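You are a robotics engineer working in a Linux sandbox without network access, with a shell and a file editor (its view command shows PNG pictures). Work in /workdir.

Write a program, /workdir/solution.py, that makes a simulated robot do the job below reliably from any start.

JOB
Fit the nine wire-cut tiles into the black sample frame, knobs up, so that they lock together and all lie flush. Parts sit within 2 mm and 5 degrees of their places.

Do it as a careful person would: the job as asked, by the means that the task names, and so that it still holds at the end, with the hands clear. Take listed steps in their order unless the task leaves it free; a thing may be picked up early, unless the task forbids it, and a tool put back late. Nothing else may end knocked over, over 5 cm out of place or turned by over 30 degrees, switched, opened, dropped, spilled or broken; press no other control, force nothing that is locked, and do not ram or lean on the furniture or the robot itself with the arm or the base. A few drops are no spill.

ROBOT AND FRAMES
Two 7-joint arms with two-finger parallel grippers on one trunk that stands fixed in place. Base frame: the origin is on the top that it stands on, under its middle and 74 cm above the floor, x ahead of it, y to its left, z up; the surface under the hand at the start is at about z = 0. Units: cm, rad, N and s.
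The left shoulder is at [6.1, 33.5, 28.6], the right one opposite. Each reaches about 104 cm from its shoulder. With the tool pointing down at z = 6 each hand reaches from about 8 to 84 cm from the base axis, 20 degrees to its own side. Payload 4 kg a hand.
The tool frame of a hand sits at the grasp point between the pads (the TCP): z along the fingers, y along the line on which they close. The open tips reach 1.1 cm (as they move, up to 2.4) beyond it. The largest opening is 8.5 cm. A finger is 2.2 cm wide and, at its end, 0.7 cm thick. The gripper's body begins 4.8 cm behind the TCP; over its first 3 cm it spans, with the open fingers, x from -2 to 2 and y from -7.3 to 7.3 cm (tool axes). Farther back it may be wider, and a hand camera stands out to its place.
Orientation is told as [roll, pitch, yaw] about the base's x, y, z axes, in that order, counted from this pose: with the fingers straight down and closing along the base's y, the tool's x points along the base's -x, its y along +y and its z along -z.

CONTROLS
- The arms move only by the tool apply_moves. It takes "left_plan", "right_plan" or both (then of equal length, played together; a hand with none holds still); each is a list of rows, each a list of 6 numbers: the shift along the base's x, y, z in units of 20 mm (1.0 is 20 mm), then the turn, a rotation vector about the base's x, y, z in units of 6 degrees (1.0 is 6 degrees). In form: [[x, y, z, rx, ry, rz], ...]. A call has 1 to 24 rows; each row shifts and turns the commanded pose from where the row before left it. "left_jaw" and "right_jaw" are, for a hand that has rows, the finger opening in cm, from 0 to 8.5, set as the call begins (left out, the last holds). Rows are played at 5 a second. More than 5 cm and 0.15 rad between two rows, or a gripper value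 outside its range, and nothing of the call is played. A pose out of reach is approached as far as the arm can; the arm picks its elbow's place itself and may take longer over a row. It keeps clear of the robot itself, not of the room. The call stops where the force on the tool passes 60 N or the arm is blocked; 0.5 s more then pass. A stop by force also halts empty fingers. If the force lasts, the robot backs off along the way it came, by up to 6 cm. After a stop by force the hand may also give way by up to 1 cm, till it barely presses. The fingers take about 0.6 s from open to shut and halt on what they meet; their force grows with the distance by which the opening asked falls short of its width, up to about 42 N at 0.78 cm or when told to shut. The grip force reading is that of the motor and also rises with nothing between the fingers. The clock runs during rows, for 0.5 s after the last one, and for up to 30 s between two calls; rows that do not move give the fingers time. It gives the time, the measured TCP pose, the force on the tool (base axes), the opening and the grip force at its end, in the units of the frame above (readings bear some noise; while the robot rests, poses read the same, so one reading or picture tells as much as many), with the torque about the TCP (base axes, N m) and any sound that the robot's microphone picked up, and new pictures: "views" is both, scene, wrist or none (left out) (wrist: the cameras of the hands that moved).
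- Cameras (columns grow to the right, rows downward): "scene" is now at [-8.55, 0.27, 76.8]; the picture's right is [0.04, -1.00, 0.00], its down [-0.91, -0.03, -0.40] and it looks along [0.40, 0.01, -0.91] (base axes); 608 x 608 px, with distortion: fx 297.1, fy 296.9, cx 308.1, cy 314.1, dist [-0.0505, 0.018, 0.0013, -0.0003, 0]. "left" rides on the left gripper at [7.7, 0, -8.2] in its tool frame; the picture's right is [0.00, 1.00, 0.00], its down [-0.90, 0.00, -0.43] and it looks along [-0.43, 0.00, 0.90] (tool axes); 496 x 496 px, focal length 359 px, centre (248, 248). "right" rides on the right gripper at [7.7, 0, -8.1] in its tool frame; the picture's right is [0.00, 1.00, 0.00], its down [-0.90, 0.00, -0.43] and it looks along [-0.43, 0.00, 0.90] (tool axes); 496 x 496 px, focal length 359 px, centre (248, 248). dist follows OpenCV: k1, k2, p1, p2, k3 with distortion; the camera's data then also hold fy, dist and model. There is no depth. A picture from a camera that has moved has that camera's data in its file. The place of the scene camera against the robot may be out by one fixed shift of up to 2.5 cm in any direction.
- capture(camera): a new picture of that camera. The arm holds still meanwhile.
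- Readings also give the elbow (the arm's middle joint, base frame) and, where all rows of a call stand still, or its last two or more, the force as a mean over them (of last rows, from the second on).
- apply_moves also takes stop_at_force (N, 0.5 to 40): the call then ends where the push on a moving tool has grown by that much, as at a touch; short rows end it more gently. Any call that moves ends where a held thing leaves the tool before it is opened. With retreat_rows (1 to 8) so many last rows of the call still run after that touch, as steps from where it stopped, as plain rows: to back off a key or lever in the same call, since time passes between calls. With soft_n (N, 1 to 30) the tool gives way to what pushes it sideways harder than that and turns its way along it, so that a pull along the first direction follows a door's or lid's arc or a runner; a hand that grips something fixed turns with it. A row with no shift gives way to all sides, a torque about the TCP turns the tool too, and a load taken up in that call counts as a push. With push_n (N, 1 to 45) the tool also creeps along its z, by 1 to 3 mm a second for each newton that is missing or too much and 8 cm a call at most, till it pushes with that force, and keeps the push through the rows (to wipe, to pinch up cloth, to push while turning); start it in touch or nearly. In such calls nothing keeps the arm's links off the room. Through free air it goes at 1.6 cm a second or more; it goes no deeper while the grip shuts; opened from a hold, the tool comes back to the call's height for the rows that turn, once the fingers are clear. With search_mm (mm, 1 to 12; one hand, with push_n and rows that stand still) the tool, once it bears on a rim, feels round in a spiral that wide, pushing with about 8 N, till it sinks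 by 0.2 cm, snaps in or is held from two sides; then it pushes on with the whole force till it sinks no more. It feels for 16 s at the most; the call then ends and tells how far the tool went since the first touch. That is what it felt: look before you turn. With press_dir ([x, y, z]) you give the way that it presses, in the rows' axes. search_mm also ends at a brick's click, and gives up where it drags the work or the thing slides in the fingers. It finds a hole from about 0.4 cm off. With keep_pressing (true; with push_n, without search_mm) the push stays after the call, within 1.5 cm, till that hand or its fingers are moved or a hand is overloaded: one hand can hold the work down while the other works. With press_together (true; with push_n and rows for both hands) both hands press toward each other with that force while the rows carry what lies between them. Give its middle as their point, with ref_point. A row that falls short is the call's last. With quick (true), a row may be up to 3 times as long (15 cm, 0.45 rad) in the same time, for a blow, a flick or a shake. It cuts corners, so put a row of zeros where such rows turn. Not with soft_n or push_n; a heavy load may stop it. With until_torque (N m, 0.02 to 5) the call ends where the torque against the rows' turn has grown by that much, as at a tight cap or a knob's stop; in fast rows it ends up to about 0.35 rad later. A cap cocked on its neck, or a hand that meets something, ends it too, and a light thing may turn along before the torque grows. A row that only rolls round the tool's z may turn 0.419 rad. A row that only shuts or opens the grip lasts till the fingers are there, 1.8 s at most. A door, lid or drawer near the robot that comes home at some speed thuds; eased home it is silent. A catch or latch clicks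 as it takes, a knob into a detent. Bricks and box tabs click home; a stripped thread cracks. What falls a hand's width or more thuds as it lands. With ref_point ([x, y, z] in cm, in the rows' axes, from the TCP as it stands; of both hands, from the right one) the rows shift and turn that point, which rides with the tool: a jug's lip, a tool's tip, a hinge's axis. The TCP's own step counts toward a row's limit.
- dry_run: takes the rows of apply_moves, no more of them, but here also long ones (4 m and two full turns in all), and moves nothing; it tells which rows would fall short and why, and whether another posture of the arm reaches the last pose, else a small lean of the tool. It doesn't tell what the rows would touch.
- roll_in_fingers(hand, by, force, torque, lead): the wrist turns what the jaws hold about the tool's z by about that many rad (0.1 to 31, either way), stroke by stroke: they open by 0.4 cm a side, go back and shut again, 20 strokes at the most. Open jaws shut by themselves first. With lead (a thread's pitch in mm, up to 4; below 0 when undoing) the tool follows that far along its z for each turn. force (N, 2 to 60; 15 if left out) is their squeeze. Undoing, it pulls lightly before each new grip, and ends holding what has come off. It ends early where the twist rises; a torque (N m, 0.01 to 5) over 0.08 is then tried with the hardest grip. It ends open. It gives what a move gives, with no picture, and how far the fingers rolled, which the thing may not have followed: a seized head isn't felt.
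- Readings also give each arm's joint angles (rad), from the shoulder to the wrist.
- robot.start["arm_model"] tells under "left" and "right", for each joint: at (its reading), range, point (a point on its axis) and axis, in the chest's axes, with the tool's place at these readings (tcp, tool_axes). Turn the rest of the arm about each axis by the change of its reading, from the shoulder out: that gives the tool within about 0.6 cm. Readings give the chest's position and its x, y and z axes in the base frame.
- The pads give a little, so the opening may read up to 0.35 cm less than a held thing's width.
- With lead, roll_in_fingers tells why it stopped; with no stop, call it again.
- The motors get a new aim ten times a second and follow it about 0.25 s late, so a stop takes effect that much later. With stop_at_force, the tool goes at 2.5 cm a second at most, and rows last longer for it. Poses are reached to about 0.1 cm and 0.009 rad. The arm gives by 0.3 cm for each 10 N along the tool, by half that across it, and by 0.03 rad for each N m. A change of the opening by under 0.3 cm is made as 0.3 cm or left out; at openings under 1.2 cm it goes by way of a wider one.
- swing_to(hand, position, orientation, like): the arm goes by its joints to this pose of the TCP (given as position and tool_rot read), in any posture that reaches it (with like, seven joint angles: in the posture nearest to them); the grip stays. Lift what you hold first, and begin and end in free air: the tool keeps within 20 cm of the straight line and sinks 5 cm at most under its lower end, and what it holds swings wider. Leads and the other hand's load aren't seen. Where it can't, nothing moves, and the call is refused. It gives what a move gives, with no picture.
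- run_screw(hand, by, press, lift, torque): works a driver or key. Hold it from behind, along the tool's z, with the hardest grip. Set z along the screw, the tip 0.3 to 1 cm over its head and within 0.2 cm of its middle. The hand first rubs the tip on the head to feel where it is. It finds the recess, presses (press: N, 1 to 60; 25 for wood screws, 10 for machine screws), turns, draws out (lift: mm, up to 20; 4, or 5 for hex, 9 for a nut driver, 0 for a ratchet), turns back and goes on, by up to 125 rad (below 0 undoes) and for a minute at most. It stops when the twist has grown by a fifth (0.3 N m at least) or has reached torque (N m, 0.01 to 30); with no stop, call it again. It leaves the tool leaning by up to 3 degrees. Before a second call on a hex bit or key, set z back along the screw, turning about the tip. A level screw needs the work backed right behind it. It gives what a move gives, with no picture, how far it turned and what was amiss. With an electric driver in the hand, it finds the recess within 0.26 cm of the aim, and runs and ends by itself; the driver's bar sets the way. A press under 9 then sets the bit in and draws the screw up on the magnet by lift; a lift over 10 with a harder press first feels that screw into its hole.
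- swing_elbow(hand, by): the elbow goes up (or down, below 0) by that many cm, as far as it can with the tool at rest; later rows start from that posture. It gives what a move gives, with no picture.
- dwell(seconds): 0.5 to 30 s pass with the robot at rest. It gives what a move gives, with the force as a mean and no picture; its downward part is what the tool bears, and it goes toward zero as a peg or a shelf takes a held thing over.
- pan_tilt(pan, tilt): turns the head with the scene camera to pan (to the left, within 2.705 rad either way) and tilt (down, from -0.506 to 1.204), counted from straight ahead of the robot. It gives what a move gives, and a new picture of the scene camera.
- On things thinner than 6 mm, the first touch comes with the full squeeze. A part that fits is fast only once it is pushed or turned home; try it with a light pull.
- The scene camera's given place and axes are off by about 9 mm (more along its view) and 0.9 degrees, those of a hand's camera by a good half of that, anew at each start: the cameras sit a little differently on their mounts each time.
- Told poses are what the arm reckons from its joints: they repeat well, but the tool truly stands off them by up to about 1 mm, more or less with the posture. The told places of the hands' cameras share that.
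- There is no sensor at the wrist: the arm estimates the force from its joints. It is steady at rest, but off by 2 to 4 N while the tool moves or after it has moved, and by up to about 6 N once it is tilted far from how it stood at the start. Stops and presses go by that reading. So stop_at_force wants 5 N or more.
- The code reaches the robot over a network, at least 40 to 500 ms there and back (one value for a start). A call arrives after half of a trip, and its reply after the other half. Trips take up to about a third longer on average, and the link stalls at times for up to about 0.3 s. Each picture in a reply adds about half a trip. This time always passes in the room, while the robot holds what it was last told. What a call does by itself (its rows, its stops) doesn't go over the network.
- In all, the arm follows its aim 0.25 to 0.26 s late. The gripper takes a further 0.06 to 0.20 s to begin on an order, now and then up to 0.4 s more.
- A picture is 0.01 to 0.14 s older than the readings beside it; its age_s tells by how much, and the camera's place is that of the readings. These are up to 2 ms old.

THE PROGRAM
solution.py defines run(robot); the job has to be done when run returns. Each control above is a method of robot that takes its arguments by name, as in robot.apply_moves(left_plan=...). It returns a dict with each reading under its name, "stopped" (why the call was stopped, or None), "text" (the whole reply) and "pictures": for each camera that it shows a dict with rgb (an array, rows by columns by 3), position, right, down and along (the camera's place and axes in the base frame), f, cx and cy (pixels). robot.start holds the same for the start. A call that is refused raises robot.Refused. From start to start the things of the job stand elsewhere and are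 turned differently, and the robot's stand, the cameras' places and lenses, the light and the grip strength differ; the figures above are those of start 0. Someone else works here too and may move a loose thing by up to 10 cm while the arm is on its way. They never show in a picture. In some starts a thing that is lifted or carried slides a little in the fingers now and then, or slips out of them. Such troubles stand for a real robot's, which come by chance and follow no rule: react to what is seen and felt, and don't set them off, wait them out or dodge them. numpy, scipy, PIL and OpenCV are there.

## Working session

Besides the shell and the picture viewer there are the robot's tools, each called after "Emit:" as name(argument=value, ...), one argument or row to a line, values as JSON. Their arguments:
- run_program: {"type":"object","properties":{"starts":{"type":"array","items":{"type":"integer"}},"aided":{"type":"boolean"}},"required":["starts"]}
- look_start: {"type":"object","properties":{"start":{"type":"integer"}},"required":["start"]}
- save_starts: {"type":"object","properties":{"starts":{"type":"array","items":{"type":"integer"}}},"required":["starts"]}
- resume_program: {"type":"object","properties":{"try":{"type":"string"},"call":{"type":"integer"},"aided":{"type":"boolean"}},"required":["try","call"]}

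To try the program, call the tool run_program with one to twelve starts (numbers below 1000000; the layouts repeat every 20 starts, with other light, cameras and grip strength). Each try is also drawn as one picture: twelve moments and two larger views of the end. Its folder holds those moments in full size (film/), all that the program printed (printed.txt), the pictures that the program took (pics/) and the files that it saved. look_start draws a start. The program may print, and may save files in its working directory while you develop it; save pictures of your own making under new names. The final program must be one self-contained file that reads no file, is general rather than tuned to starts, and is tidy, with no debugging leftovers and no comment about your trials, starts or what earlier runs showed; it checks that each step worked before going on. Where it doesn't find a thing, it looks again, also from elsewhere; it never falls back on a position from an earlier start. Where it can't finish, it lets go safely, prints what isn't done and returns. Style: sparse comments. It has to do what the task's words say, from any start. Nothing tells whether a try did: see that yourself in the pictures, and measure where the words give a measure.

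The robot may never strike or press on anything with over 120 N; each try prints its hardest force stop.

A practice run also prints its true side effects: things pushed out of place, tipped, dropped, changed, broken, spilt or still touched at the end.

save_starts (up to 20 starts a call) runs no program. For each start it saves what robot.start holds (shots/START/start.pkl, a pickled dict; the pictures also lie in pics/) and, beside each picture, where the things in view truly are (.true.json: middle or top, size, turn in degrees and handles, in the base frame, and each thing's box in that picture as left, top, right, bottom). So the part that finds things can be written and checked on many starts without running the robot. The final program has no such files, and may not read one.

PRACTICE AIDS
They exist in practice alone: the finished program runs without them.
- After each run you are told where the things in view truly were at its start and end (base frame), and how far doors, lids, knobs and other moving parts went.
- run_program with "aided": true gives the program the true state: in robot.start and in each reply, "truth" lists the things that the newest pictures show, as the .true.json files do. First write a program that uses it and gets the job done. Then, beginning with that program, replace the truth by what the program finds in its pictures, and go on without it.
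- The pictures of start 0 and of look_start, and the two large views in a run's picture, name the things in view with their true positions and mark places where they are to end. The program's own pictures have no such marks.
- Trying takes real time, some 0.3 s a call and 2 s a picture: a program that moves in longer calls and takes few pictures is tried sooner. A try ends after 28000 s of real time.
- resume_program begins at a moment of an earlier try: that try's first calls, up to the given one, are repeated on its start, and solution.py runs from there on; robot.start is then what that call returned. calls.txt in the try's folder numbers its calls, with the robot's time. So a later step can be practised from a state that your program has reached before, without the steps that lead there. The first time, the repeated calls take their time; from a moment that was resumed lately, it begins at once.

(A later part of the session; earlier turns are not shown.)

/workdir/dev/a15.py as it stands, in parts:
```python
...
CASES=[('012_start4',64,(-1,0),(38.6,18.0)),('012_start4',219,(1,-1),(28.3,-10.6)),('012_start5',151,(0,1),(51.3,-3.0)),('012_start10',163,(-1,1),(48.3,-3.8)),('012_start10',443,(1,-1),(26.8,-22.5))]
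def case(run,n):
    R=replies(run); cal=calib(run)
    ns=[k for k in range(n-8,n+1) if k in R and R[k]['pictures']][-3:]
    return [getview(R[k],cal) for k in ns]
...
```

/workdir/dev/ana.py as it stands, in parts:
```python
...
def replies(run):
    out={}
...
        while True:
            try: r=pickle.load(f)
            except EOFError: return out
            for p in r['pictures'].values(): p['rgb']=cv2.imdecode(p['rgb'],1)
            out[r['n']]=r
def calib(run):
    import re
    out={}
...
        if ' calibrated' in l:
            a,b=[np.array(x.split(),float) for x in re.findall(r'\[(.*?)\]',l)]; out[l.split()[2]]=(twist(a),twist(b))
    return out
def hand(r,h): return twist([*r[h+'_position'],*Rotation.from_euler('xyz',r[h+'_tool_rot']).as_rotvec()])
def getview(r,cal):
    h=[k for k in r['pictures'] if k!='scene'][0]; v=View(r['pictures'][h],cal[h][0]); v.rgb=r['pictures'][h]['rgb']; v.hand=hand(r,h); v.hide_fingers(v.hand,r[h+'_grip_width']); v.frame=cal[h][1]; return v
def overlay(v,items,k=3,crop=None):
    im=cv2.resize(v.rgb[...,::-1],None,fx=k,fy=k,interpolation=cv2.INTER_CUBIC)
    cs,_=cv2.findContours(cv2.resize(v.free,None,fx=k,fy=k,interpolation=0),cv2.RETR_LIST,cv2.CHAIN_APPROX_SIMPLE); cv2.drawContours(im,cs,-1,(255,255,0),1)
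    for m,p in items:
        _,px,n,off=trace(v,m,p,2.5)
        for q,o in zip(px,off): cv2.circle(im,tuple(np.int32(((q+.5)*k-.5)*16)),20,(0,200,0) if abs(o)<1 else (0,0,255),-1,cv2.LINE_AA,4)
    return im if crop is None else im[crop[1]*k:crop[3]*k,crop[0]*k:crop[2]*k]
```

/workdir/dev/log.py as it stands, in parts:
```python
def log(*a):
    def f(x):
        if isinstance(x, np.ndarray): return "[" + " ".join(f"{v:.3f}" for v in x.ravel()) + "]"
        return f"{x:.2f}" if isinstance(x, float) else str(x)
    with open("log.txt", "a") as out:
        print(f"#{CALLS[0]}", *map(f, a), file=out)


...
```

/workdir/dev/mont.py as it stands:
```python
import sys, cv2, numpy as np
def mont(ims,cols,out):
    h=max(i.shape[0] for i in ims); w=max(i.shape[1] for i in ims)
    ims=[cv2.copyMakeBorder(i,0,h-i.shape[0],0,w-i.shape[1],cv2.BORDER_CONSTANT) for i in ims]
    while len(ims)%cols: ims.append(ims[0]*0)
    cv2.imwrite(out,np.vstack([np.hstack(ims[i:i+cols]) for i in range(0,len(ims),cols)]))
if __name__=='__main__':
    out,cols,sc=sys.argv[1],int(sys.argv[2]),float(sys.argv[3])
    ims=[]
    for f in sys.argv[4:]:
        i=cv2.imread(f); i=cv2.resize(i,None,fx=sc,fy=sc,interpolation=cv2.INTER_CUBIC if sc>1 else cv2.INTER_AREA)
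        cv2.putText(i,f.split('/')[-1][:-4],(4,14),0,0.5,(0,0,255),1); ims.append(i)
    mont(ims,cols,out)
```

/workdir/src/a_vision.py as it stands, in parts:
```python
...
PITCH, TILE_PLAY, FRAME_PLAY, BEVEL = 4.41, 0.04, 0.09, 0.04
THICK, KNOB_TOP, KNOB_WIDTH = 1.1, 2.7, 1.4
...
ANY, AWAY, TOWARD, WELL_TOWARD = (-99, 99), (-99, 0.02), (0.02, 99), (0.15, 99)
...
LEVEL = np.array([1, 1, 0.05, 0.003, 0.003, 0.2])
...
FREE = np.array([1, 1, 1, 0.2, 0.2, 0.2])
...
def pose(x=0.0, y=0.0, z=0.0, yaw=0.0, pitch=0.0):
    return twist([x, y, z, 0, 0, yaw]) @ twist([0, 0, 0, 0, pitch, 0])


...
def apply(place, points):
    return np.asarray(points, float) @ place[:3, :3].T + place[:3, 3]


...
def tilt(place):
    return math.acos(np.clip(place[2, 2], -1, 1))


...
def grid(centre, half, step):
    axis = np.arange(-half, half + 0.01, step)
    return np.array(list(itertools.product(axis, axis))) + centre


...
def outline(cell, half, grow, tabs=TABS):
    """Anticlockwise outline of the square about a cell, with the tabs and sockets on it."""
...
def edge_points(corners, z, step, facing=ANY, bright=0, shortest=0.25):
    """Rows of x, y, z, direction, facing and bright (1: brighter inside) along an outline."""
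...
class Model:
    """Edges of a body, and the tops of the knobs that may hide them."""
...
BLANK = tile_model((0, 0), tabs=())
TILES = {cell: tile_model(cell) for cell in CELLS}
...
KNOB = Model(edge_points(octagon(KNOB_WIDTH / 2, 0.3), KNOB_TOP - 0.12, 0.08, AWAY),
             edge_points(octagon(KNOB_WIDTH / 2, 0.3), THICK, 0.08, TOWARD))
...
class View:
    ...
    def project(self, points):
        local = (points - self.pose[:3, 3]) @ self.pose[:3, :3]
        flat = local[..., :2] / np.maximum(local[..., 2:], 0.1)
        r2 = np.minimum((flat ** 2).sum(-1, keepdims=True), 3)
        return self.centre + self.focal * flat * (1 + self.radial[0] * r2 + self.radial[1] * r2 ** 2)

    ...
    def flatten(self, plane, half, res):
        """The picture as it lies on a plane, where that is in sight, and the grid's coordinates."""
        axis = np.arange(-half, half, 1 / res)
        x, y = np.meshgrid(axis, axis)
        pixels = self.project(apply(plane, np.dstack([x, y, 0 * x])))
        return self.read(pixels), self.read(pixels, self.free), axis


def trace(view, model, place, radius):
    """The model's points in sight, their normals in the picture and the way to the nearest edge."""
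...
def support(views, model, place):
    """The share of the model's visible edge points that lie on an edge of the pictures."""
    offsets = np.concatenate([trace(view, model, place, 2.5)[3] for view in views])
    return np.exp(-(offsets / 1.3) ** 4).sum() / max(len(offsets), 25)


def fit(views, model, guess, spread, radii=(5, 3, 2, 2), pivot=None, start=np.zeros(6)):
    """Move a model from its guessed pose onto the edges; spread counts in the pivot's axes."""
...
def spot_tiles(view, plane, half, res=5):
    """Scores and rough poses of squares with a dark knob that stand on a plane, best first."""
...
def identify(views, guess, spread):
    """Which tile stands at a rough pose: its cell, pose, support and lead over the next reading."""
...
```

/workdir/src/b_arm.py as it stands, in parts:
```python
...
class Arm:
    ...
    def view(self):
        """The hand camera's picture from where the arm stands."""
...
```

```bash
cd /workdir; cat src/c_job.py
```

```text
# Heights of the hand over the bench, of the hand over its grip, and of a carried tile.
TRAVEL, CLOSE, SURVEY, PARK = 11.0, 13.0, 20.0, 38.0
PEEK, CARRY = 5.5, 4.4
LEANS = (0, 0.17, -0.17, 0.35, -0.35, 0.55, -0.55)
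NUDGES = ((0, 0), (0, 0), (0, 0), (0.12, 0), (-0.12, 0), (0, 0.12), (0, -0.12))
COMPASS = np.array([[math.cos(a), math.sin(a)] for a in np.arange(16) * math.tau / 16])


def grip(quarter, lean):
    """The hand's pose on a tile's knob, in the tile's axes."""
    tips = THICK + 0.28 + 1.1 * abs(math.sin(lean))
    return pose(0, 0, tips, quarter * math.pi / 2, lean) @ pose(z=TIP)


def on_bench(place):
    return abs(place[2, 3]) < 0.3 and tilt(place) < 0.04


class Job:
    def __init__(self, robot):
        self.robot = robot
        self.arms = [Arm(robot, "left"), Arm(robot, "right")]
        self.arm = self.held = self.frame = None
        self.scene_shift = np.zeros(2)
        self.ground, self.stands = [], []
        self.loose, self.placed = {}, {}
        self.ruled_out, self.setbacks = set(), Counter()

    def missing(self):
        return [cell for cell in CELLS if cell not in self.placed]

    def unseen(self):
        return [cell for cell in self.missing() if cell not in self.loose]

    def others(self, cell):
        """Poses of the known tiles but one."""
        known = {**self.loose, **{c: self.frame @ p for c, p in self.placed.items()}}
        return [place for c, place in known.items() if c != cell]

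    def outside(self, points):
        """How far points lie beyond the patch of bench on which the frame and tiles were found."""
        known = np.vstack([apply(self.frame, box((-9, 9), (-9, 9), (0,)))[:, :2], *self.ground])
        return (points @ COMPASS.T - (known @ COMPASS.T).max(0)).max(-1)

    def on_frame(self, point, margin=1.8):
        return abs(apply(inv(self.frame), [*point, 0])).max() < FRAME_HALF + margin

    # Getting about

    def detour(self, start, goal, avoid=()):
        """Poses from start to goal round the robot's own parts and, if it pays, other things."""
        arm = self.arm
        inner = math.sqrt(max(1, (NEAREST + 1) ** 2 - (start[2, 3] + WRIST - arm.shoulder[2]) ** 2))
        discs = [((0, 0), 17, 30), (arm.shoulder[:2], inner, 60),
                 (arm.shoulder[:2] * [1, -1], 18, 30), *avoid]
        a, b = start[:2, 3], goal[:2, 3]
        points = np.vstack([a, b, grid((a + b) / 2, norm(b - a) / 2 + 15, 1.5)])
        toll = (1 + np.maximum(0, self.outside(points) - 4)
                + np.maximum(0, norm(points - arm.shoulder[:2], axis=1) - 68)
                + sum(weight * np.maximum(0, 1 - norm(points - at, axis=1) / radius)
                      for at, radius, weight in discs))
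        i, j = cKDTree(points).query_pairs(3.5, output_type="ndarray").T
        costs = (norm(points[i] - points[j], axis=1) + 0.01) * (toll[i] + toll[j])
        onward = dijkstra(coo_matrix((costs, (i, j)), shape=(len(points),) * 2).tocsr(),
                          directed=False, indices=1, return_predecessors=True)[1]
        path = [0]
        while path[-1] != 1:
            path.append(onward[path[-1]])
        corners = cv2.approxPolyDP(np.float32(points[path]), 1.2, False)[:, 0]
        lengths = np.cumsum(norm(np.diff(corners, axis=0), axis=1))
        way = []
        for corner, length in zip(corners[1:-1], lengths):
            part = length / lengths[-1]
            place = pose(*(corner - b), max(0, start[2, 3] - goal[2, 3])) @ goal
            wound = (1 - part) * arm.wound(start) + part * arm.wound(goal)
            way.append(turned(place, arm.neutral(place) + wound))
        return [*way, goal]

    def way_to(self, goal):
        """Poses that take the empty hand to a goal, clear of the things on the bench."""
        start = self.arm.aim
        if norm((goal - start)[:2, 3]) < 3 and abs(wrap(heading(goal) - heading(start))) < 0.4:
            return [goal]
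        height = max(TRAVEL, min(SURVEY, max(start[2, 3], goal[2, 3])))
        up, over = [raised(place, max(0, height - place[2, 3])) for place in (start, goal)]
        return [up, *self.detour(up, over), goal]

    def hub(self, arm, wound):
        place = pose(*self.frame[:2, 3], PARK - 8)
        return turned(place, arm.neutral(place) + np.clip(wound, -2, 2))

    def park(self, arm):
        spot = pose(*(arm.shoulder[:2] + [24, 16 * arm.sign]), PARK)
        spot = turned(spot, arm.neutral(spot) + np.clip(arm.wound(arm.aim), -2, 2))
        if arm is self.arm:
            arm.move(*self.way_to(self.hub(arm, arm.wound(spot))), jaw=OPEN)
            self.arm = None
        else:
            arm.rise(PARK - 4)
        arm.move(spot, jaw=OPEN)

    def use(self, arm):
        """Make this the working arm, with the other one parked."""
        if arm is not self.arm:
            if self.arm is not None:
                self.park(self.arm)
            self.arm = arm
            arm.move(self.hub(arm, arm.wound(arm.aim)))

    def look_at(self, point, height, anew=False):
        """A hand's view of a point on the bench, or None; anew asks for another side."""
        def unease(arm):
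            return abs(norm(point - arm.shoulder[:2]) - 38) - 14 * (arm is self.arm)

        for arm in sorted(self.arms, key=unease):
            stations = []
            for ahead, aside, k in itertools.product((-6, -3, 0), np.arange(-3, 4) * height / 6, range(12)):
                place = pose(*point, height, k * math.tau / 12) @ pose(-ahead, -aside)
                at, turn = place[:2, 3], abs(arm.wound(place) - arm.wound(arm.aim))
                crowd = min(norm(at), norm(at - arm.shoulder[:2] * [1, -1]))
                cost = (arm.strain(place) + 0.1 * abs(aside) + 0.1 * abs(ahead + 3)
                        + 0.3 * max(0, self.outside(at) - 2) + 0.3 * max(0, 22 - crowd)
                        + (2 * abs(turn - 2.5) if anew else 0.3 * turn))
                if cost < math.inf and self.outside(at) < 7:
                    stations.append((cost, place))
            for _, place in sorted(stations, key=lambda station: station[0])[:24:4]:
                self.use(arm)
                way = self.way_to(place)
                if arm.can(*way) and arm.move(*way, jaw=OPEN, look=True):
                    return arm.view()
        return None

    # Finding things

    def scene(self):
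        if self.arm is not None:
            self.park(self.arm)
        return View(self.robot.capture(camera="scene")["pictures"]["scene"])

    def find_frame(self):
        """Find the frame with the head, then measure it with the hands; returns the head's view."""
        for pan in (None, 0, 0.5, -0.5):
            if pan is not None:
                self.robot.pan_tilt(pan=pan, tilt=1.1)
            view = self.scene()
            score, self.frame = spot_frame(view, (33, 0), 30)
            rough = self.frame[:2, 3]
            if score > 0.25:
                arms = sorted(self.arms, key=lambda arm: -norm(rough - arm.shoulder[:2]))
                arms = [arm for arm in arms if self.calibrate(arm)]
                if arms:
                    self.arms, self.scene_shift = arms, self.frame[:2, 3] - rough
                    self.use(arms[-1])
                    return view
        raise Trouble("the frame was not found")

    def calibrate(self, arm):
        """Look at the frame from several sides, for its pose and the camera's true mounting."""
        known = self.frame if any(other.mount is not None for other in self.arms) else None
        side = 1 if arm.wound(arm.aim) > 0 else -1
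        frame, sightings = self.frame, []

        def views(stations, ahead):
            for wound, height in stations:
                place = pose(*frame[:2, 3], height)
                place = turned(place, arm.neutral(place) + side * wound) @ pose(x=ahead)
                if arm.strain(place) < math.inf:
                    self.use(arm)
                    if arm.can(place) and arm.move(place, look=True):
                        yield arm.view()

        for view in views(((1.7, 25), (0, 18), (-1.7, 21), (-0.9, 27), (0.9, 22), (2.2, 19)), 2):
            seen = see_frame(view, frame[:2, 3], 8, known)
            if seen is not None:
                sightings.append((view, seen))
                frame = known = seen
            if len(sightings) == 3:
                break
        else:
            return False
        arm.mount, frame, _ = calibrate(sightings)
        spread = np.array([0.3, 0.3, 0.2, 0.006, 0.006, 0.015])
        for view in views(((-1.7, 9), (0, 9), (1.7, 9)), 3):
            seen = fit([view], FRAME_SHAPE, frame, spread, (8, 6, 4))
            seen = fit([view], frame_model({}), seen, spread, (3, 2, 2))
            log("low", untwist(inv(frame) @ seen), support([view], frame_model({}), seen))
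            if support([view], frame_model({}), seen) > 0.5:
                sightings.append((view, seen))
        arm.mount, self.frame, misfit = calibrate(sightings)
        log("calibrated", arm.side, untwist(arm.mount), untwist(self.frame), misfit)
        return True

    def record(self, cell, place):
        """Note where a loose tile is."""
        if cell not in self.loose or norm(untwist(inv(self.loose[cell]) @ place)) > 0.5:
            self.ruled_out = {option for option in self.ruled_out if option[0] != cell}
            self.ground.append(place[:2, 3])
            if on_bench(place) and not self.on_frame(place[:2, 3], 4):
                self.stands.append(place[:2, 3])
        self.placed.pop(cell, None)
        self.loose[cell] = place

    def scan(self, view):
        """Note every tile that stands on the bench in a hand's view; returns the doubtful spots."""
        below, doubtful = pose(*self.arm.pose[:2, 3]), []
        spots = [rough for _, rough in spot_tiles(view, below, self.arm.pose[2, 3] + 6)
                 if not self.on_frame(rough[:2, 3])]
        for rough in spots[:8]:
            cell, place, score, lead = identify([view], rough, LEVEL)
            log("spot", cell, place[:2, 3], math.degrees(heading(place)), score, lead)
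            if score > 0.9 and lead > 0.03:
                self.record(cell, place)
            elif score > 0.7:
                doubtful.append(place[:2, 3])
        return doubtful

    def is_new(self, point):
        return all(norm(point - place[:2, 3]) > 4.2 for place in self.loose.values())

    def inspect(self, point, height=SURVEY):
        """Look for tiles round a point, and from closer by at what is in doubt there."""
        view = self.look_at(point, height)
        for spot in [] if view is None else self.scan(view):
            if self.unseen() and self.is_new(spot) and norm(spot - point) < 12:
                closer = self.look_at(spot, CLOSE, anew=True)
                if closer is not None:
                    self.scan(closer)

    def tour(self, points, height, skip_known):
        """Inspect points, the working arm's side first, until every tile is accounted for."""
        while points and self.unseen():
            arm = self.arm or self.arms[0]
            points.sort(key=lambda at: norm(at - arm.aim[:2, 3])
                        + 100 * (abs(norm(at - arm.shoulder[:2]) - 42) > 22))
            point = points.pop(0)
            if self.is_new(point) or not skip_known:
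                self.inspect(point, height)

    def survey(self, scene):
        """Take a closer look at whatever seems to be a tile to the head camera."""
        spots = [(score, place[:2, 3] + self.scene_shift)
                 for score, place in spot_tiles(scene, pose(*self.frame[:2, 3]), 52, 4)]
        spots = [(score, at) for score, at in spots
                 if not self.on_frame(at) and norm(at - self.frame[:2, 3]) < 50]
        count = len(self.missing())
        self.ground += [at for score, at in spots[:count] if score > 0.5]
        for batch in (spots[:count], spots[count:count + 4]):
            self.tour([at for _, at in batch], SURVEY, True)

    def sweep(self):
        """Go over the frame and the bench with the hand cameras."""
        points = grid(self.frame[:2, 3], 42, 14)
        self.tour(list(points[(self.outside(points) < 12) & (norm(points, axis=1) > 7)]), SURVEY + 4, False)

    def find_again(self, cell, near):
        """Look for a tile that is not where it was thought to be: on the bench, then at any slant."""
        self.loose.pop(cell, None)
        self.placed.pop(cell, None)
        self.inspect(near)
        if cell in self.loose:
            return
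        views = [self.look_at(near, CLOSE, anew=True) for _ in range(2)]
        if None in views or self.on_frame(near) and self.check(cell, views):
            return
        place = locate(views, cell, near, self.others(cell))
        if place is not None:
            self.record(cell, place)

    # Choosing what to do

    def awkward(self, arm, hand):
        body = apply(hand, [[-CAMERA_REACH, 0, 7], [0, -7.3, 5], [0, 7.3, 5]])
        if body[:, 2].min() < CARRY:
            return math.inf
        return arm.strain(hand) + 0.5 * max(0, self.outside(body[:, :2]).max() - 4) + 4 * tilt(hand)

    def options(self):
        """Ways to bring a loose tile on, best first: into its cell, or else to a handier place."""
        found = []
        for (cell, place), arm, quarter, lean in itertools.product(
                self.loose.items(), self.arms, range(4), LEANS):
            hold = grip(quarter, lean)
            cost = (self.awkward(arm, place @ hold) + (2 + 4 * abs(lean) if lean else 0)
                    + 3 * (arm is not self.arm) - (cell == (0, 0)) - 30 * self.on_frame(place[:2, 3])
                    + self.setbacks[cell] + 2 * self.setbacks[cell, quarter])
            for direct in (True, False):
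                option = cell, arm, quarter, lean, direct
                total = cost + (arm.strain(self.frame @ cell_pose(cell) @ hold) if direct else 14)
                if total < math.inf and option not in self.ruled_out:
                    found.append((total, option))
        return [option for _, option in sorted(found, key=lambda entry: entry[0])]

    def spare_place(self, cell, hold):
        """A handy pose for a tile on the bench, where one has stood before and none stands now."""
        def cost(place):
            at = place[:2, 3]
            crowd = sum(max(0, 9 - norm(at - other[:2, 3])) for other in self.others(cell))
            onward = min(self.awkward(arm, place @ grip(quarter, 0))
                         + arm.strain(self.frame @ cell_pose(cell) @ grip(quarter, 0))
                         for arm in self.arms for quarter in range(4))
            return (10 * crowd + self.awkward(self.arm, place @ hold) + min(onward, 10)
                    + 0.05 * norm(at - self.frame[:2, 3]))

        return min((pose(*at, 0, k * math.tau / 6) for at in self.stands for k in range(6)), key=cost)

    def carry_way(self, cell, hand, hold, target):
        """Poses that lift a tile from a hand's pose and bring it, low and level, over a target."""
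        tile = hand @ inv(hold)
        height = CARRY + 3 * math.sin(tilt(tile))
        lifted = pose(*tile[:2, 3], CARRY, heading(tile)) @ hold
        over = raised(target, CARRY - target[2, 3]) @ hold
        avoid = [(p[:2, 3], 6, 12) for p in self.others(cell)] + [(self.frame[:2, 3], 14, 4)]
        return [raised(hand, height - tile[2, 3]), lifted, *self.detour(lifted, over, avoid)]

    def step(self):
        """Carry out the best way there is to bring one tile on; False if there is none."""
        for option in self.options():
            cell, arm, quarter, lean, direct = option
            self.use(arm)
            hold = grip(quarter, lean)
            target = self.frame @ cell_pose(cell) if direct else self.spare_place(cell, hold)
            hand = self.loose[cell] @ hold
            approach = self.way_to(hand @ pose(z=PEEK))
            if not arm.can(*approach, hand, *self.carry_way(cell, hand, hold, target), target @ hold):
                log("ruled out", cell, arm.side, quarter, lean, direct)
                self.ruled_out.add(option)
                continue
            log("plan", cell, arm.side, quarter, lean, direct, arm.wound(hand), arm.wound(target @ hold))
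            if self.pick(cell, hold, approach):
                if direct:
                    self.deliver(cell)
                else:
                    self.set_aside(cell)
            if cell not in self.placed:
                self.setbacks.update([cell, (cell, quarter)])
            return True
        return False

    # Handling a tile

    def pick(self, cell, hold, approach):
        """Grip a tile by its knob and note its pose in the hand; False if that fails."""
        arm, place = self.arm, self.loose[cell]
        spread = LEVEL if on_bench(place) else PERCHED
        for _ in range(3):
            arm.move(*approach, jaw=OPEN, look=True)
            seen, there, score, lead = identify([arm.view()], place, spread)
            log("peek", cell, seen, untwist(inv(place) @ there), score, lead)
            if (seen != cell or score < (0.85 if on_bench(place) else 0.65)
                    or abs(wrap(heading(there) - heading(place))) > 0.3):
                self.find_again(cell, place[:2, 3])
                return False
            shift, place = norm((there - place)[:3, 3]), there
            approach = [place @ hold @ pose(z=PEEK)]
            if shift < 0.4:
                break
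        hand = place @ hold
        if arm.move(hand @ pose(z=2.5), hand, step=1.0, touch=10):
            arm.move(jaw=0, rest=3)
            arm.move(look=True)
            if arm.holds():
                view, centred = arm.view(), inv(arm.pose) @ place
                centred[1, 3] = 0
                place = fit([view], HELD[cell], arm.pose @ centred,
                            spread * [0.2, 0.2, 0.2, 1, 1, 0.1], (7, 5, 3, 2, 2))
                score = support([view], HELD[cell], place)
                log("gripped", arm.opening, untwist(hold @ inv(arm.pose) @ place), score)
                if score > 0.6:
                    self.held = inv(arm.pose) @ place
                    del self.loose[cell]
                    return True
        log("pick failed", arm.reply["stopped"], arm.opening)
        self.let_go()
        self.find_again(cell, place[:2, 3])
        return False

    def let_go(self):
        arm, self.held = self.arm, None
        arm.move(jaw=OPEN, rest=4)
        arm.move(arm.aim @ pose(z=PEEK + 1), step=2, look=True)

    def frame_in(self, view):
        """The frame's pose as this view shows it."""
        model = frame_model(self.placed)
        frame = fit([view], model, self.frame, KNOWN, (4, 3, 2, 2))
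        log("frame", untwist(inv(self.frame) @ frame), support([view], model, frame))
        return frame

    def carry(self, cell, target):
        """Bring the held tile over a target; False if it didn't get there."""
        arm = self.arm
        return arm.move(*self.carry_way(cell, arm.aim, inv(self.held), target), step=2.5) and arm.holds()

    def deliver(self, cell):
        """Put the held tile into its cell, or else back on the bench."""
        arm, target = self.arm, self.frame @ cell_pose(cell)
        if self.carry(cell, target):
            arm.move(raised(target, THICK + 1) @ inv(self.held), step=1.0, touch=10, look=True)
            if self.insert(cell):
                self.let_go()
                if not self.check(cell, [arm.view()]):
                    self.find_again(cell, target[:2, 3])
                return
        self.set_aside(cell)

    def insert(self, cell):
        """Line the held tile up with its cell and press it home; False if it won't go."""
        arm = self.arm
        for attempt, nudge in enumerate(NUDGES):
            if not arm.holds():
                return False
            view = arm.view()
            held, score = see_held(view, cell, arm.pose, self.held)
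            if score < 0.6:
                return False
            self.held = held
            view.hide(apply(arm.pose @ held, box((-3, 3), (-3, 3), (0, THICK))))
            seat = self.frame_in(view) @ cell_pose(cell) @ pose(*nudge) @ inv(held)
            lead = arm.settle(raised(seat, THICK + 0.35))
            log("settled", untwist(inv(seat) @ arm.pose))
            if arm.holds():
                arm.move(lead @ raised(seat, -0.08), step=0.2, touch=6)
            log("down", untwist(inv(seat) @ arm.pose), arm.reply[arm.side + "_ft_force"])
            if arm.holds() and (attempt or arm.pose[2, 3] < seat[2, 3] + 0.7):
                arm.press(14)
                log("pressed", untwist(inv(seat) @ arm.pose), arm.reply[arm.side + "_ft_force"])
                if arm.pose[2, 3] < seat[2, 3] + 0.2:
                    return True
            arm.move(raised(arm.aim, seat[2, 3] + THICK + 0.8 - arm.aim[2, 3]), step=0.5, look=True)
        return False

    def put_down(self):
        """Lower the held tile until it bears on something, and let go."""
        arm = self.arm
        if arm.holds():
            arm.move(raised(arm.aim, -(arm.aim @ self.held)[2, 3] - 0.5), step=0.5, touch=7)
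        else:
            arm.move(raised(arm.aim, 2))
        self.let_go()

    def set_aside(self, cell):
        """Stand the held tile on the bench; look where it is, also if it has slipped out."""
        arm = self.arm
        log("aside", cell, arm.opening, arm.pose[:3, 3])
        if arm.holds():
            self.carry(cell, self.spare_place(cell, inv(self.held)))
        near = (arm.pose @ self.held)[:2, 3]
        self.put_down()
        self.find_again(cell, near)

    def check(self, cell, views):
        """See whether a tile lies flush in its cell, and note where."""
        self.placed.pop(cell, None)
        places = []
        for view in views:
            frame = self.frame_in(view)
            place = fit([view], SEATED[cell], frame @ cell_pose(cell), FLUSH, (3, 2, 2))
            log("check", cell, untwist(inv(frame @ cell_pose(cell)) @ place),
                support([view], SEATED[cell], place), support([view], KNOB, place))
            if support([view], SEATED[cell], place) < 0.65 or support([view], KNOB, place) < 0.3:
                return False
            places.append(inv(frame) @ place)
        # A tile that stands proud seems to shift from one view to the next.
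        shifts = np.array([(place - cell_pose(cell))[:2, 3] for place in places])
        if norm(shifts.mean(0)) < 0.2 and norm(shifts[0] - shifts[-1]) < 0.15:
            self.placed[cell] = places[0]
        return cell in self.placed

    def review(self):
        """Check all tiles from two sides, and look more closely at any that seem out of place."""
        views = [self.look_at(self.frame[:2, 3], CLOSE, anew) for anew in (False, True)]
        views = [view for view in views if view is not None]
        for cell in [cell for cell in CELLS if views and not self.check(cell, views)]:
            self.find_again(cell, (self.frame @ cell_pose(cell))[:2, 3])

    def work(self):
        for arm in self.arms:
            self.park(arm)
        self.survey(self.find_frame())
        for _ in range(45):
            if not self.missing():
                self.review()
            if not self.missing():
                return
            if not self.step():
                if not self.unseen():
                    raise Trouble("the hands can't reach the tiles that are left")
                unseen = self.unseen()
                self.survey(self.scene())
                self.sweep()
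                if self.unseen() == unseen:
                    raise Trouble("a tile was not found standing knob up")
        raise Trouble("too many attempts failed")

    def withdraw(self):
        if self.held is not None:
            self.put_down()
        if self.arm is not None:
            self.arm.rise(SURVEY)


def run(robot):
    job = Job(robot)
    try:
        job.work()
        print("All nine tiles lie flush in the frame.")
    except (Trouble, robot.Refused) as trouble:
        print(f"Not done ({trouble}); cells without their tile: {job.missing()}")
    finally:
        job.withdraw()
```

```bash
cd /workdir; cat dev/ana.py; cat dev/a14.py; cat dev/a15.py; cat dev/summ.sh; ls; ls runs 2>/dev/null | head -50
```

```text
import sys,pickle,glob; sys.path[:0]=['/workdir','/workdir/dev']
from solution import *
from mont import mont
def replies(run):
    out={}
    with open(glob.glob(f'/workdir/runs/{run if isinstance(run,str) else "%03d_*"%run}/replies.pkl')[0],'rb') as f:
        while True:
            try: r=pickle.load(f)
            except EOFError: return out
            for p in r['pictures'].values(): p['rgb']=cv2.imdecode(p['rgb'],1)
            out[r['n']]=r
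def calib(run):
    import re
    out={}
    for l in open(glob.glob(f'/workdir/runs/{run if isinstance(run,str) else "%03d_*"%run}/log.txt')[0]):
        if ' calibrated' in l:
            a,b=[np.array(x.split(),float) for x in re.findall(r'\[(.*?)\]',l)]; out[l.split()[2]]=(twist(a),twist(b))
    return out
def hand(r,h): return twist([*r[h+'_position'],*Rotation.from_euler('xyz',r[h+'_tool_rot']).as_rotvec()])
def getview(r,cal):
    h=[k for k in r['pictures'] if k!='scene'][0]; v=View(r['pictures'][h],cal[h][0]); v.rgb=r['pictures'][h]['rgb']; v.hand=hand(r,h); v.hide_fingers(v.hand,r[h+'_grip_width']); v.frame=cal[h][1]; return v
def overlay(v,items,k=3,crop=None):
    im=cv2.resize(v.rgb[...,::-1],None,fx=k,fy=k,interpolation=cv2.INTER_CUBIC)
    cs,_=cv2.findContours(cv2.resize(v.free,None,fx=k,fy=k,interpolation=0),cv2.RETR_LIST,cv2.CHAIN_APPROX_SIMPLE); cv2.drawContours(im,cs,-1,(255,255,0),1)
    for m,p in items:
        _,px,n,off=trace(v,m,p,2.5)
        for q,o in zip(px,off): cv2.circle(im,tuple(np.int32(((q+.5)*k-.5)*16)),20,(0,200,0) if abs(o)<1 else (0,0,255),-1,cv2.LINE_AA,4)
    return im if crop is None else im[crop[1]*k:crop[3]*k,crop[0]*k:crop[2]*k]
from ana import *
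import re
rows=[]
for run in sys.argv[1:]:
    R=replies(run); cal=calib(run)
    for l in open(f'/workdir/runs/{run}/log.txt'):
        m=re.search(r'#(\d+) spot \((-?\d), (-?\d)\) \[(\S+) (\S+)\] (\S+) (\S+) (\S+)',l)
        if m and float(m[7])>0.85:
            v=getview(R[int(m[1])],cal); c=(int(m[2]),int(m[3])); p=pose(float(m[4]),float(m[5]),0,math.radians(float(m[6])))
            p=fit([v],TILES[c],p,LEVEL,(3,2,2))
            n=len(trace(v,TILES[c],p,2)[0]); full=len(TILES[c].edges)/2
            rows.append((n/full,support([v],KNOB,p),len(trace(v,KNOB,p,2)[0]),float(m[7]),float(m[8]),l.strip()[:50]))
rows.sort()
for r in rows[:14]: print('%.2f knob %.2f (%d) %.2f %.2f'%r[:5],r[5])
print(len(rows),np.percentile([r[0] for r in rows],[10,25,50,90]))
rows.sort(key=lambda r:r[1])
for r in rows[:12]: print('%.2f knob %.2f (%d) %.2f %.2f'%r[:5],r[5])
print([len(m.edges)//2 for m in TILES.values()])
from ana import *
CASES=[('012_start4',64,(-1,0),(38.6,18.0)),('012_start4',219,(1,-1),(28.3,-10.6)),('012_start5',151,(0,1),(51.3,-3.0)),('012_start10',163,(-1,1),(48.3,-3.8)),('012_start10',443,(1,-1),(26.8,-22.5))]
def case(run,n):
    R=replies(run); cal=calib(run)
    ns=[k for k in range(n-8,n+1) if k in R and R[k]['pictures']][-3:]
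    return [getview(R[k],cal) for k in ns]
if __name__=='__main__':
    rows=[]
    for run,n,c,at in CASES:
        col=[]
        for v in case(run,n):
            im=v.rgb[...,::-1].copy(); p=v.project(np.array([*at,1.4]))
            cv2.circle(im,tuple(np.int32(p)),60,(0,0,255),1); col.append(cv2.resize(im,(372,372),interpolation=cv2.INTER_AREA))
        rows.append(np.vstack(col))
    cv2.imwrite('/tmp/a.png',np.hstack(rows))
for r in /workdir/runs/$1*; do echo "== $(basename $r) $(cat $r/printed.txt | tail -2 | cut -c1-200) | plans $(grep -c plan $r/log.txt) downs $(grep -c ' down ' $r/log.txt)"; grep -E "aside|failed|ruled|locate|left the|False|out of reach|blocked|passed" $r/log.txt | cut -c1-150 | head -${2:-14}; done
dev
pics
runs
shots
solution.py
src
start0
view
002_start1
003_start0
004_start0
005_start0
006_start0
007_start0
008_start0
009_start0
010_start1
010_start2
010_start3
010_start6
011_start14
011_start17
011_start19
011_start2
011_start7
011_start8
012_start10
012_start4
012_start5
012_start9
```

```bash
cd /workdir; cat > dev/a16.py <<'EOF'
from ana import *
import re
# visible counts in peek views; real slips: from where to where
rows=[]
for run in ['011_start2','011_start7','011_start8','011_start14','011_start17','011_start19']:
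    R=replies(run); cal=calib(run)
    for l in open(f'/workdir/runs/{run}/log.txt'):
        m=re.search(r'#(\d+) peek \((-?\d), (-?\d)\) \((-?\d), (-?\d)\)',l)
        if m and m[2]==m[4] and m[3]==m[5]:
            v=getview(R[int(m[1])],cal); c=(int(m[2]),int(m[3]))
            below=pose(*v.hand[:2,3])
            sp=[s for s in spot_tiles(v,below,6) if norm((s[1]-below)[:2,3])<2.5]
            if sp:
                cell,p,s,lead=identify([v],sp[0][1],LEVEL)
                rows.append((len(trace(v,TILES[cell],p,2)[0]),s,support([v],KNOB,p)))
rows=np.array(rows); print(len(rows)); print(np.percentile(rows,[0,5,25,50,100],axis=0))
EOF
cd dev && python3 a16.py; cd ..; grep -h -E "left the|aside" runs/01[01]*/log.txt | cut -c1-200
```

```text
59
[[167.           0.44700502   0.2847813 ]
 [169.           0.71584765   0.59537631]
 [174.           0.97976253   0.97908239]
 [180.           0.9880375    0.99723263]
 [197.           0.99866166   0.99984998]]
#117    ! apply_moves stopped in row 11 (left hand): the held thing left the tool
#117 aside (-1, -1) 0.00 [35.850 -8.160 7.930]
#213    ! apply_moves stopped in row 4 (left hand): the held thing left the tool
#213 aside (-1, -1) 0.00 [38.060 -7.990 7.840]
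#123    ! apply_moves stopped in row 11 (right hand): the held thing left the tool
#123 aside (0, -1) 0.00 [29.360 15.970 8.120]
#171    ! apply_moves stopped in row 20 (left hand): the held thing left the tool
#171 aside (-1, 1) 0.00 [38.570 -8.120 8.140]
#106    ! apply_moves stopped in row 7 (right hand): the held thing left the tool
#106 aside (1, 0) 0.00 [26.490 17.200 8.160]
#65    ! apply_moves stopped in row 7 (left hand): the held thing left the tool
#65 aside (1, -1) 0.00 [36.270 8.960 8.130]
#108    ! apply_moves stopped in row 4 (left hand): the held thing left the tool
#108 aside (1, 0) 0.00 [51.300 -14.880 8.190]
```

```bash
cd /workdir; cat > dev/a17.py <<'EOF'
from ana import *
for run in sorted(r.split('/')[-1] for r in glob.glob('/workdir/runs/01[01]_*')):
    R=replies(run); cal=calib(run); F=list(cal.values())[-1][1]
    ks=sorted(R)
    for i,k in enumerate(ks):
        r=R[k]
        if r['stopped'] and 'left' in r['stopped']:
            h=[s for s in('left','right') if s+'_plan' in r['kw']][0]
            p0=hand(R[ks[i-1]],h); p1=hand(r,h); rows=np.array(r['kw'][h+'_plan'])
            at=p0[:3,3]+2*np.cumsum(rows[:,:3],0); j=np.argmin(norm(at-p1[:3,3],axis=1))
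            print(run,k,'from',np.round(apply(inv(F),p0[:3,3]),1),'to',np.round(apply(inv(F),p1[:3,3]),1),'row',j,'of',len(rows),'dt %.1f'%(r['time_s']-R[ks[i-1]]['time_s']),r['stopped'][:60])
EOF
cd dev && python3 a17.py
```

```text
010_start1 53 from [-0.1  0.1  5.9] to [-0.1  0.   4.8] row 5 of 8 dt 2.4 stopped in row 8 (left hand): the force on the tool changed 
010_start1 65 from [-4.4 -4.5  5.9] to [-4.4 -4.5  4.8] row 5 of 8 dt 2.3 stopped in row 8 (left hand): the force on the tool changed 
010_start1 83 from [-4.3 -0.2  6.1] to [-4.4 -0.1  4.7] row 6 of 8 dt 2.7 stopped in row 8 (left hand): the force on the tool changed 
010_start1 109 from [4.6 4.5 6. ] to [4.6 4.5 5.7] row 1 of 8 dt 1.6 stopped in row 4 (left hand): the force on the tool changed 
010_start1 116 from [4.3 4.4 5.9] to [4.4 4.4 4.7] row 5 of 8 dt 2.5 stopped in row 8 (left hand): the force on the tool changed 
010_start1 129 from [-0.1  4.4  6.2] to [-0.   4.4  5.6] row 2 of 8 dt 2.1 stopped in row 6 (left hand): the force on the tool changed 
010_start1 136 from [-0.2  4.4  6.2] to [-0.1  4.4  5.6] row 2 of 8 dt 1.8 stopped in row 5 (left hand): the force on the tool changed 
010_start1 141 from [-0.1  4.4  6.2] to [-0.1  4.4  5.6] row 2 of 8 dt 1.7 stopped in row 5 (left hand): the force on the tool changed 
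010_start1 149 from [-0.3  4.4  6. ] to [-0.3  4.4  5.7] row 1 of 8 dt 1.5 stopped in row 4 (left hand): the force on the tool changed 
010_start1 153 from [-0.6  4.4  6. ] to [-0.5  4.4  5.7] row 1 of 8 dt 1.6 stopped in row 4 (left hand): the force on the tool changed 
010_start1 168 from [ 4.1 -4.4  6.1] to [ 4.1 -4.4  4.9] row 5 of 8 dt 2.4 stopped in row 8 (left hand): the force on the tool changed 
010_start1 181 from [ 4.3 -0.   6. ] to [4.3 0.  5.8] row 0 of 8 dt 1.5 stopped in row 3 (left hand): the force on the tool changed 
010_start1 184 from [ 4.3 -0.   6. ] to [ 4.3 -0.   4.8] row 5 of 8 dt 2.6 stopped in row 8 (left hand): the force on the tool changed 
010_start2 56 from [-0.3 -0.   5.9] to [-0.2 -0.   4.7] row 5 of 8 dt 2.4 stopped in row 8 (left hand): the force on the tool changed 
010_start2 88 from [0.  4.5 6. ] to [-0.1  4.5  5.7] row 0 of 8 dt 1.3 stopped in row 3 (left hand): the force on the tool changed 
010_start2 92 from [-0.   4.4  5.9] to [-0.   4.4  4.6] row 6 of 8 dt 2.9 stopped in row 8 (left hand): the force on the tool changed 
010_start2 108 from [ 4.3 -4.2  6. ] to [ 4.3 -4.3  4.7] row 6 of 8 dt 2.6 stopped in row 8 (left hand): the force on the tool changed 
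010_start2 117 from [ 11.6 -12.3   3.8] to [  3.7 -12.7   7.9] row 9 of 24 dt 2.7 stopped in row 11 (left hand): the held thing left the tool;
010_start2 158 from [4.4 0.  6.7] to [4.4 0.  6.4] row 1 of 8 dt 1.6 stopped in row 5 (left hand): the force on the tool changed 
010_start2 165 from [4.3 0.1 6.8] to [4.4 0.1 6.4] row 1 of 8 dt 1.6 stopped in row 5 (left hand): the force on the tool changed 
010_start2 181 from [-4.5  0.   6. ] to [-4.5 -0.   4.7] row 6 of 8 dt 2.6 stopped in row 8 (left hand): the force on the tool changed 
010_start2 197 from [-0.1 -4.5  6.3] to [-0.  -4.5  5.9] row 1 of 8 dt 1.7 stopped in row 5 (left hand): the force on the tool changed 
010_start2 213 from [  6.1 -12.5   3.8] to [  5.9 -12.5   7.8] row 2 of 24 dt 1.3 stopped in row 4 (left hand): the held thing left the tool; 
010_start2 232 from [-4.5 -4.5  6.3] to [-4.5 -4.5  5. ] row 6 of 8 dt 2.5 stopped in row 8 (left hand): the force on the tool changed 
010_start3 55 from [4.4 4.1 6.1] to [4.4 4.1 4.7] row 6 of 8 dt 3.1 stopped in row 8 (left hand): the force on the tool changed 
010_start3 70 from [ 4.2 -4.5  6. ] to [ 4.2 -4.5  4.7] row 6 of 8 dt 2.9 stopped in row 8 (left hand): the force on the tool changed 
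010_start3 77 from [ 3.9 -4.5  5.8] to [ 3.9 -4.5  4.8] row 4 of 8 dt 2.6 stopped in row 8 (left hand): the force on the tool changed 
010_start3 85 from [ 4.1 -4.5  6. ] to [ 4.1 -4.5  4.7] row 6 of 8 dt 2.8 stopped in row 8 (left hand): the force on the tool changed 
010_start3 97 from [ 0.  -4.5  6.3] to [ 0.1 -4.5  5. ] row 6 of 8 dt 2.9 stopped in row 8 (left hand): the force on the tool changed 
010_start3 109 from [ 0.1 -0.1  6.2] to [ 0.1 -0.1  4.9] row 6 of 8 dt 3.0 stopped in row 8 (left hand): the force on the tool changed 
010_start3 134 from [0.1 4.4 5.9] to [0.  4.4 4.6] row 6 of 8 dt 2.9 stopped in row 8 (left hand): the force on the tool changed 
010_start3 150 from [-4.5 -4.6  6.1] to [-4.5 -4.5  4.8] row 6 of 8 dt 2.8 stopped in row 8 (left hand): the force on the tool changed 
010_start3 163 from [ 4.4 -0.1  6.1] to [ 4.4 -0.1  4.7] row 6 of 8 dt 2.9 stopped in row 8 (left hand): the force on the tool changed 
010_start3 184 from [-3.4 -0.1  6.3] to [-3.4 -0.1  5.4] row 4 of 8 dt 2.4 stopped in row 7 (left hand): the force on the tool changed 
010_start6 74 from [ 0.1 -0.   5.9] to [ 0.1 -0.   4.6] row 6 of 8 dt 2.6 stopped in row 8 (left hand): the force on the tool changed 
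010_start6 102 from [-4.6 -0.1  5.9] to [-4.5 -0.1  4.7] row 5 of 8 dt 2.6 stopped in row 8 (left hand): the force on the tool changed 
010_start6 114 from [-4.2  4.3  6.3] to [-4.2  4.3  4.9] row 6 of 8 dt 2.6 stopped in row 8 (left hand): the force on the tool changed 
010_start6 130 from [4.2 4.5 6. ] to [4.3 4.4 5.7] row 1 of 8 dt 1.6 stopped in row 4 (left hand): the force on the tool changed 
010_start6 134 from [3.9 4.4 5.9] to [3.9 4.4 5.7] row 0 of 8 dt 1.5 stopped in row 4 (left hand): the force on the tool changed 
010_start6 139 from [3.8 4.4 5.9] to [3.8 4.4 5.6] row 0 of 8 dt 1.4 stopped in row 3 (left hand): the force on the tool changed 
010_start6 201 from [ 1.  -4.4  6.2] to [ 1.  -4.4  5.9] row 1 of 8 dt 1.6 stopped in row 4 (left hand): the force on the tool changed 
010_start6 208 from [ 0.8 -4.4  6.2] to [ 0.9 -4.4  4.9] row 6 of 8 dt 2.6 stopped in row 8 (left hand): the force on the tool changed 
011_start17 165 from [ 4.4 -0.4  6.2] to [ 4.4 -0.5  5.8] row 1 of 8 dt 1.6 stopped in row 4 (left hand): the force on the tool changed 
011_start19 123 from [-11.8  15.3   3.6] to [-13.   -0.1   8.1] row 9 of 20 dt 3.2 stopped in row 11 (right hand): the held thing left the tool
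011_start19 171 from [ 22.8 -23.9   3.6] to [11.1  9.1  8.1] row 19 of 24 dt 4.9 stopped in row 20 (left hand): the held thing left the tool;
011_start19 203 from [0.1 4.2 6. ] to [0.  4.2 4.7] row 6 of 8 dt 3.0 stopped in row 8 (left hand): the force on the tool changed 
011_start2 106 from [-12.7   8.4   3.6] to [-5.5 12.8  8.2] row 6 of 22 dt 2.0 stopped in row 7 (right hand): the held thing left the tool;
011_start2 192 from [ 4.3 -0.9  6.3] to [ 4.3 -0.9  5.9] row 1 of 8 dt 1.6 stopped in row 5 (left hand): the force on the tool changed 
011_start7 93 from [-0.1 -4.4  5.8] to [-0.1 -4.3  4.4] row 6 of 8 dt 2.4 stopped in row 8 (left hand): the force on the tool changed 
011_start7 119 from [-4.4  0.   5.9] to [-4.4  0.   5.6] row 1 of 8 dt 1.5 stopped in row 5 (left hand): the force on the tool changed 
011_start7 122 from [-4.4  0.1  5.9] to [-4.4  0.   4.5] row 6 of 8 dt 2.4 stopped in row 8 (left hand): the force on the tool changed 
011_start7 138 from [-4.4  4.3  6. ] to [-4.4  4.2  5.6] row 1 of 8 dt 1.5 stopped in row 5 (left hand): the force on the tool changed 
011_start7 144 from [-4.4  4.2  5.9] to [-4.4  4.3  5.5] row 1 of 8 dt 1.8 stopped in row 6 (left hand): the force on the tool changed 
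011_start8 65 from [ -1.6 -15.6   3.7] to [  1.8 -13.5   8.1] row 5 of 16 dt 2.4 stopped in row 7 (left hand): the held thing left the tool; 
011_start8 108 from [-15.1   9.5   3.6] to [-13.4  10.2   8.2] row 3 of 23 dt 2.6 stopped in row 4 (left hand): the held thing left the tool; 
```

```bash
cd /workdir; cat > dev/a18.py <<'EOF'
from a15 import *
import time, solution
def under_model(cell):
    top, wall = [outline(cell, PITCH / 2, grow - TILE_PLAY)[::-1]*[1,-1] for grow in (0, BEVEL)]
    return Model(edge_points(top, THICK, 0.12, AWAY), edge_points(wall, THICK - BEVEL, 0.12, TOWARD), edge_points(top, 0.06, 0.15, WELL_TOWARD, shortest=0.6))
def spots_(view, plane, half, res=5):
    image, seen, axis = view.flatten(plane @ pose(z=THICK), half, res)
    image = cv2.GaussianBlur(image, (0, 0), 0.7)
    slope = (cv2.Sobel(image, -1, 1, 0) + 1j * cv2.Sobel(image, -1, 0, 1)) / 8
    field = (slope ** 2).sum(2)
    field *= cv2.erode(seen, np.ones((5, 5))) / (abs(field) + 25)
    size = math.ceil(3.2 * res)
    yaws, scores = np.radians(np.arange(0, 90, 7.5)), []
    sides = BLANK.edges[BLANK.edges[:, 2] == THICK]
    for yaw in yaws:
        at = (sides[:, 0] + 1j * sides[:, 1]) * np.exp(1j * yaw) * res + size * (1 + 1j)
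        kernel = np.zeros((2 * size + 1,) * 2, complex)
        np.add.at(kernel, (np.int32(at.imag.round()), np.int32(at.real.round())),
                  -((sides[:, 3] + 1j * sides[:, 4]) * np.exp(1j * yaw)) ** 2 / len(sides))
        scores.append(sum(cv2.filter2D(np.float32(part(field)), -1, np.float32(part(kernel))) for part in (np.real, np.imag)))
    score=np.max(scores,0)
    peaks = np.argwhere((score == cv2.dilate(score, np.ones((3 * res,) * 2))) & (score > 0.25))
    turn = yaws[np.argmax(scores, 0)]
    return sorted([(score[r, c], plane @ pose(axis[c], axis[r], 0, turn[r, c])) for r, c in peaks], key=lambda spot: -spot[0])
def sup(views, model, place, least):
    offsets = np.concatenate([trace(view, model, place, 2.5)[3] for view in views])
    return np.exp(-(offsets / 1.3) ** 4).sum() / max(len(offsets), least)
if __name__=='__main__':
  ims=[]
  for run,n,c,at in CASES:
    views=case(run,n); model=under_model(c); at=np.array(at); col=[]
    near=at+[3,-2]
    for v in views:
        t=time.time()
        planes=[(pose(*a,1.2,k*math.tau/8,0.7),5.5) for a in grid(near,8,4) for k in range(8)]
        spots=sorted([s for p,h in planes for s in spots_(v,p,h)],key=lambda s:-s[0])
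        d=[norm(v.project(apply(s[1],[0,0,THICK]))-v.project(np.array([*at,1.8]))) for s in spots]
        rank=[i for i,x in enumerate(d) if x<22][:6]
        t1=time.time()
        fits=[fit([v],model,r@pose(yaw=k*math.pi/2),FREE,(8,6,4,3,2)) for _,r in spots[:30] for k in range(4)]
        fits.sort(key=lambda p:-sup([v],model,p,130))
        b=fits[0]; bb=fit(views,model,b,FREE,(10,6,4,3,2,2))
        print(run,c,'ranks',rank,'best %.2f'%sup([v],model,b,130),np.round(b[:3,3],1),'%.2f'%tilt(b),'| all %.2f'%sup(views,model,bb,300),np.round(bb[:3,3],1),'%.2f'%tilt(bb),'t %.1f %.1f'%(t1-t,time.time()-t1))
        im=overlay(v,[(model,b)],2); p=np.int32(v.project(np.array([*at,1.4]))*2).clip(150,992-150)
        col.append(im[p[1]-150:p[1]+150,p[0]-150:p[0]+150])
    ims.append(np.vstack(col))
  cv2.imwrite('/tmp/a.png',np.hstack(ims))
EOF
cd dev && python3 a18.py
```

```text
012_start4 (-1, 0) ranks [19, 47, 51, 87, 92, 210] best 0.94 [38.3 16.5  1.4] 0.80 | all 0.92 [38.3 16.5  1.5] 0.82 t 2.6 0.7
012_start4 (-1, 0) ranks [2, 47, 96, 108, 114, 151] best 0.93 [38.4 16.8  0.9] 0.74 | all 0.92 [38.3 16.5  1.5] 0.81 t 2.5 0.6
012_start4 (-1, 0) ranks [16, 53, 80, 192, 242] best 0.67 [38.5 16.4  1.9] 0.65 | all 0.92 [38.3 16.5  1.5] 0.81 t 2.7 0.8
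012_start4 (1, -1) ranks [111, 121, 164, 169, 197, 217] best 0.81 [39.5 -1.1  0.6] 0.69 | all 0.64 [39.6 -1.1  0.2] 0.61 t 2.8 0.8
012_start4 (1, -1) ranks [0, 1, 4, 5, 6, 9] best 0.89 [ 28.  -10.2   1.1] 0.78 | all 0.86 [ 28.1 -10.    1.5] 0.81 t 2.9 0.7
012_start4 (1, -1) ranks [62, 80, 236] best 0.69 [38.4 -1.3  2.4] 0.91 | all 0.57 [38.7 -1.2  1.8] 0.93 t 2.5 0.7
012_start5 (0, 1) ranks [13, 15, 31, 36, 41, 42] best 0.76 [45.4 -5.8  2.2] 0.47 | all 0.62 [45.5 -6.3  0.9] 0.20 t 2.8 0.7
012_start5 (0, 1) ranks [3, 6, 7, 24, 27, 34] best 0.98 [51.  -2.5  1.6] 0.68 | all 0.88 [51.  -2.5  1.6] 0.67 t 2.7 0.7
012_start5 (0, 1) ranks [0, 4, 5, 13, 16, 23] best 0.72 [ 52.6 -10.8  -0.2] 0.23 | all 0.67 [ 52.7 -10.9  -0.3] 0.24 t 2.8 0.8
012_start10 (-1, 1) ranks [0, 1, 6, 14, 15, 17] best 0.91 [47.8 -4.1  1.1] 0.76 | all 0.69 [47.8 -3.9  1.6] 0.77 t 2.8 0.8
012_start10 (-1, 1) ranks [28, 29, 69, 95, 148, 168] best 0.66 [47.5 -4.2  2.4] 0.79 | all 0.73 [47.8 -3.9  1.6] 0.79 t 2.8 0.8
012_start10 (-1, 1) ranks [2, 5, 6, 10, 13, 19] best 0.80 [47.8 -4.1  0.8] 0.71 | all 0.66 [47.7 -3.9  1.5] 0.71 t 3.0 0.8
012_start10 (1, -1) ranks [20, 21, 33, 36, 39, 43] best 0.88 [ 30.  -11.4   2.1] 0.24 | all 0.72 [ 30.  -11.4   1.6] 0.22 t 2.9 0.8
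012_start10 (1, -1) ranks [14, 21, 23, 25, 27, 30] best 0.85 [ 30.6 -11.1  -0.8] 0.21 | all 0.79 [ 30.3 -11.3   0.7] 0.11 t 2.6 0.7
012_start10 (1, -1) ranks [46, 47, 48, 58, 68, 74] best 0.89 [ 29.7 -11.5  -1.2] 0.07 | all 0.77 [ 30.1 -11.4   0.2] 0.08 t 2.7 0.7
```

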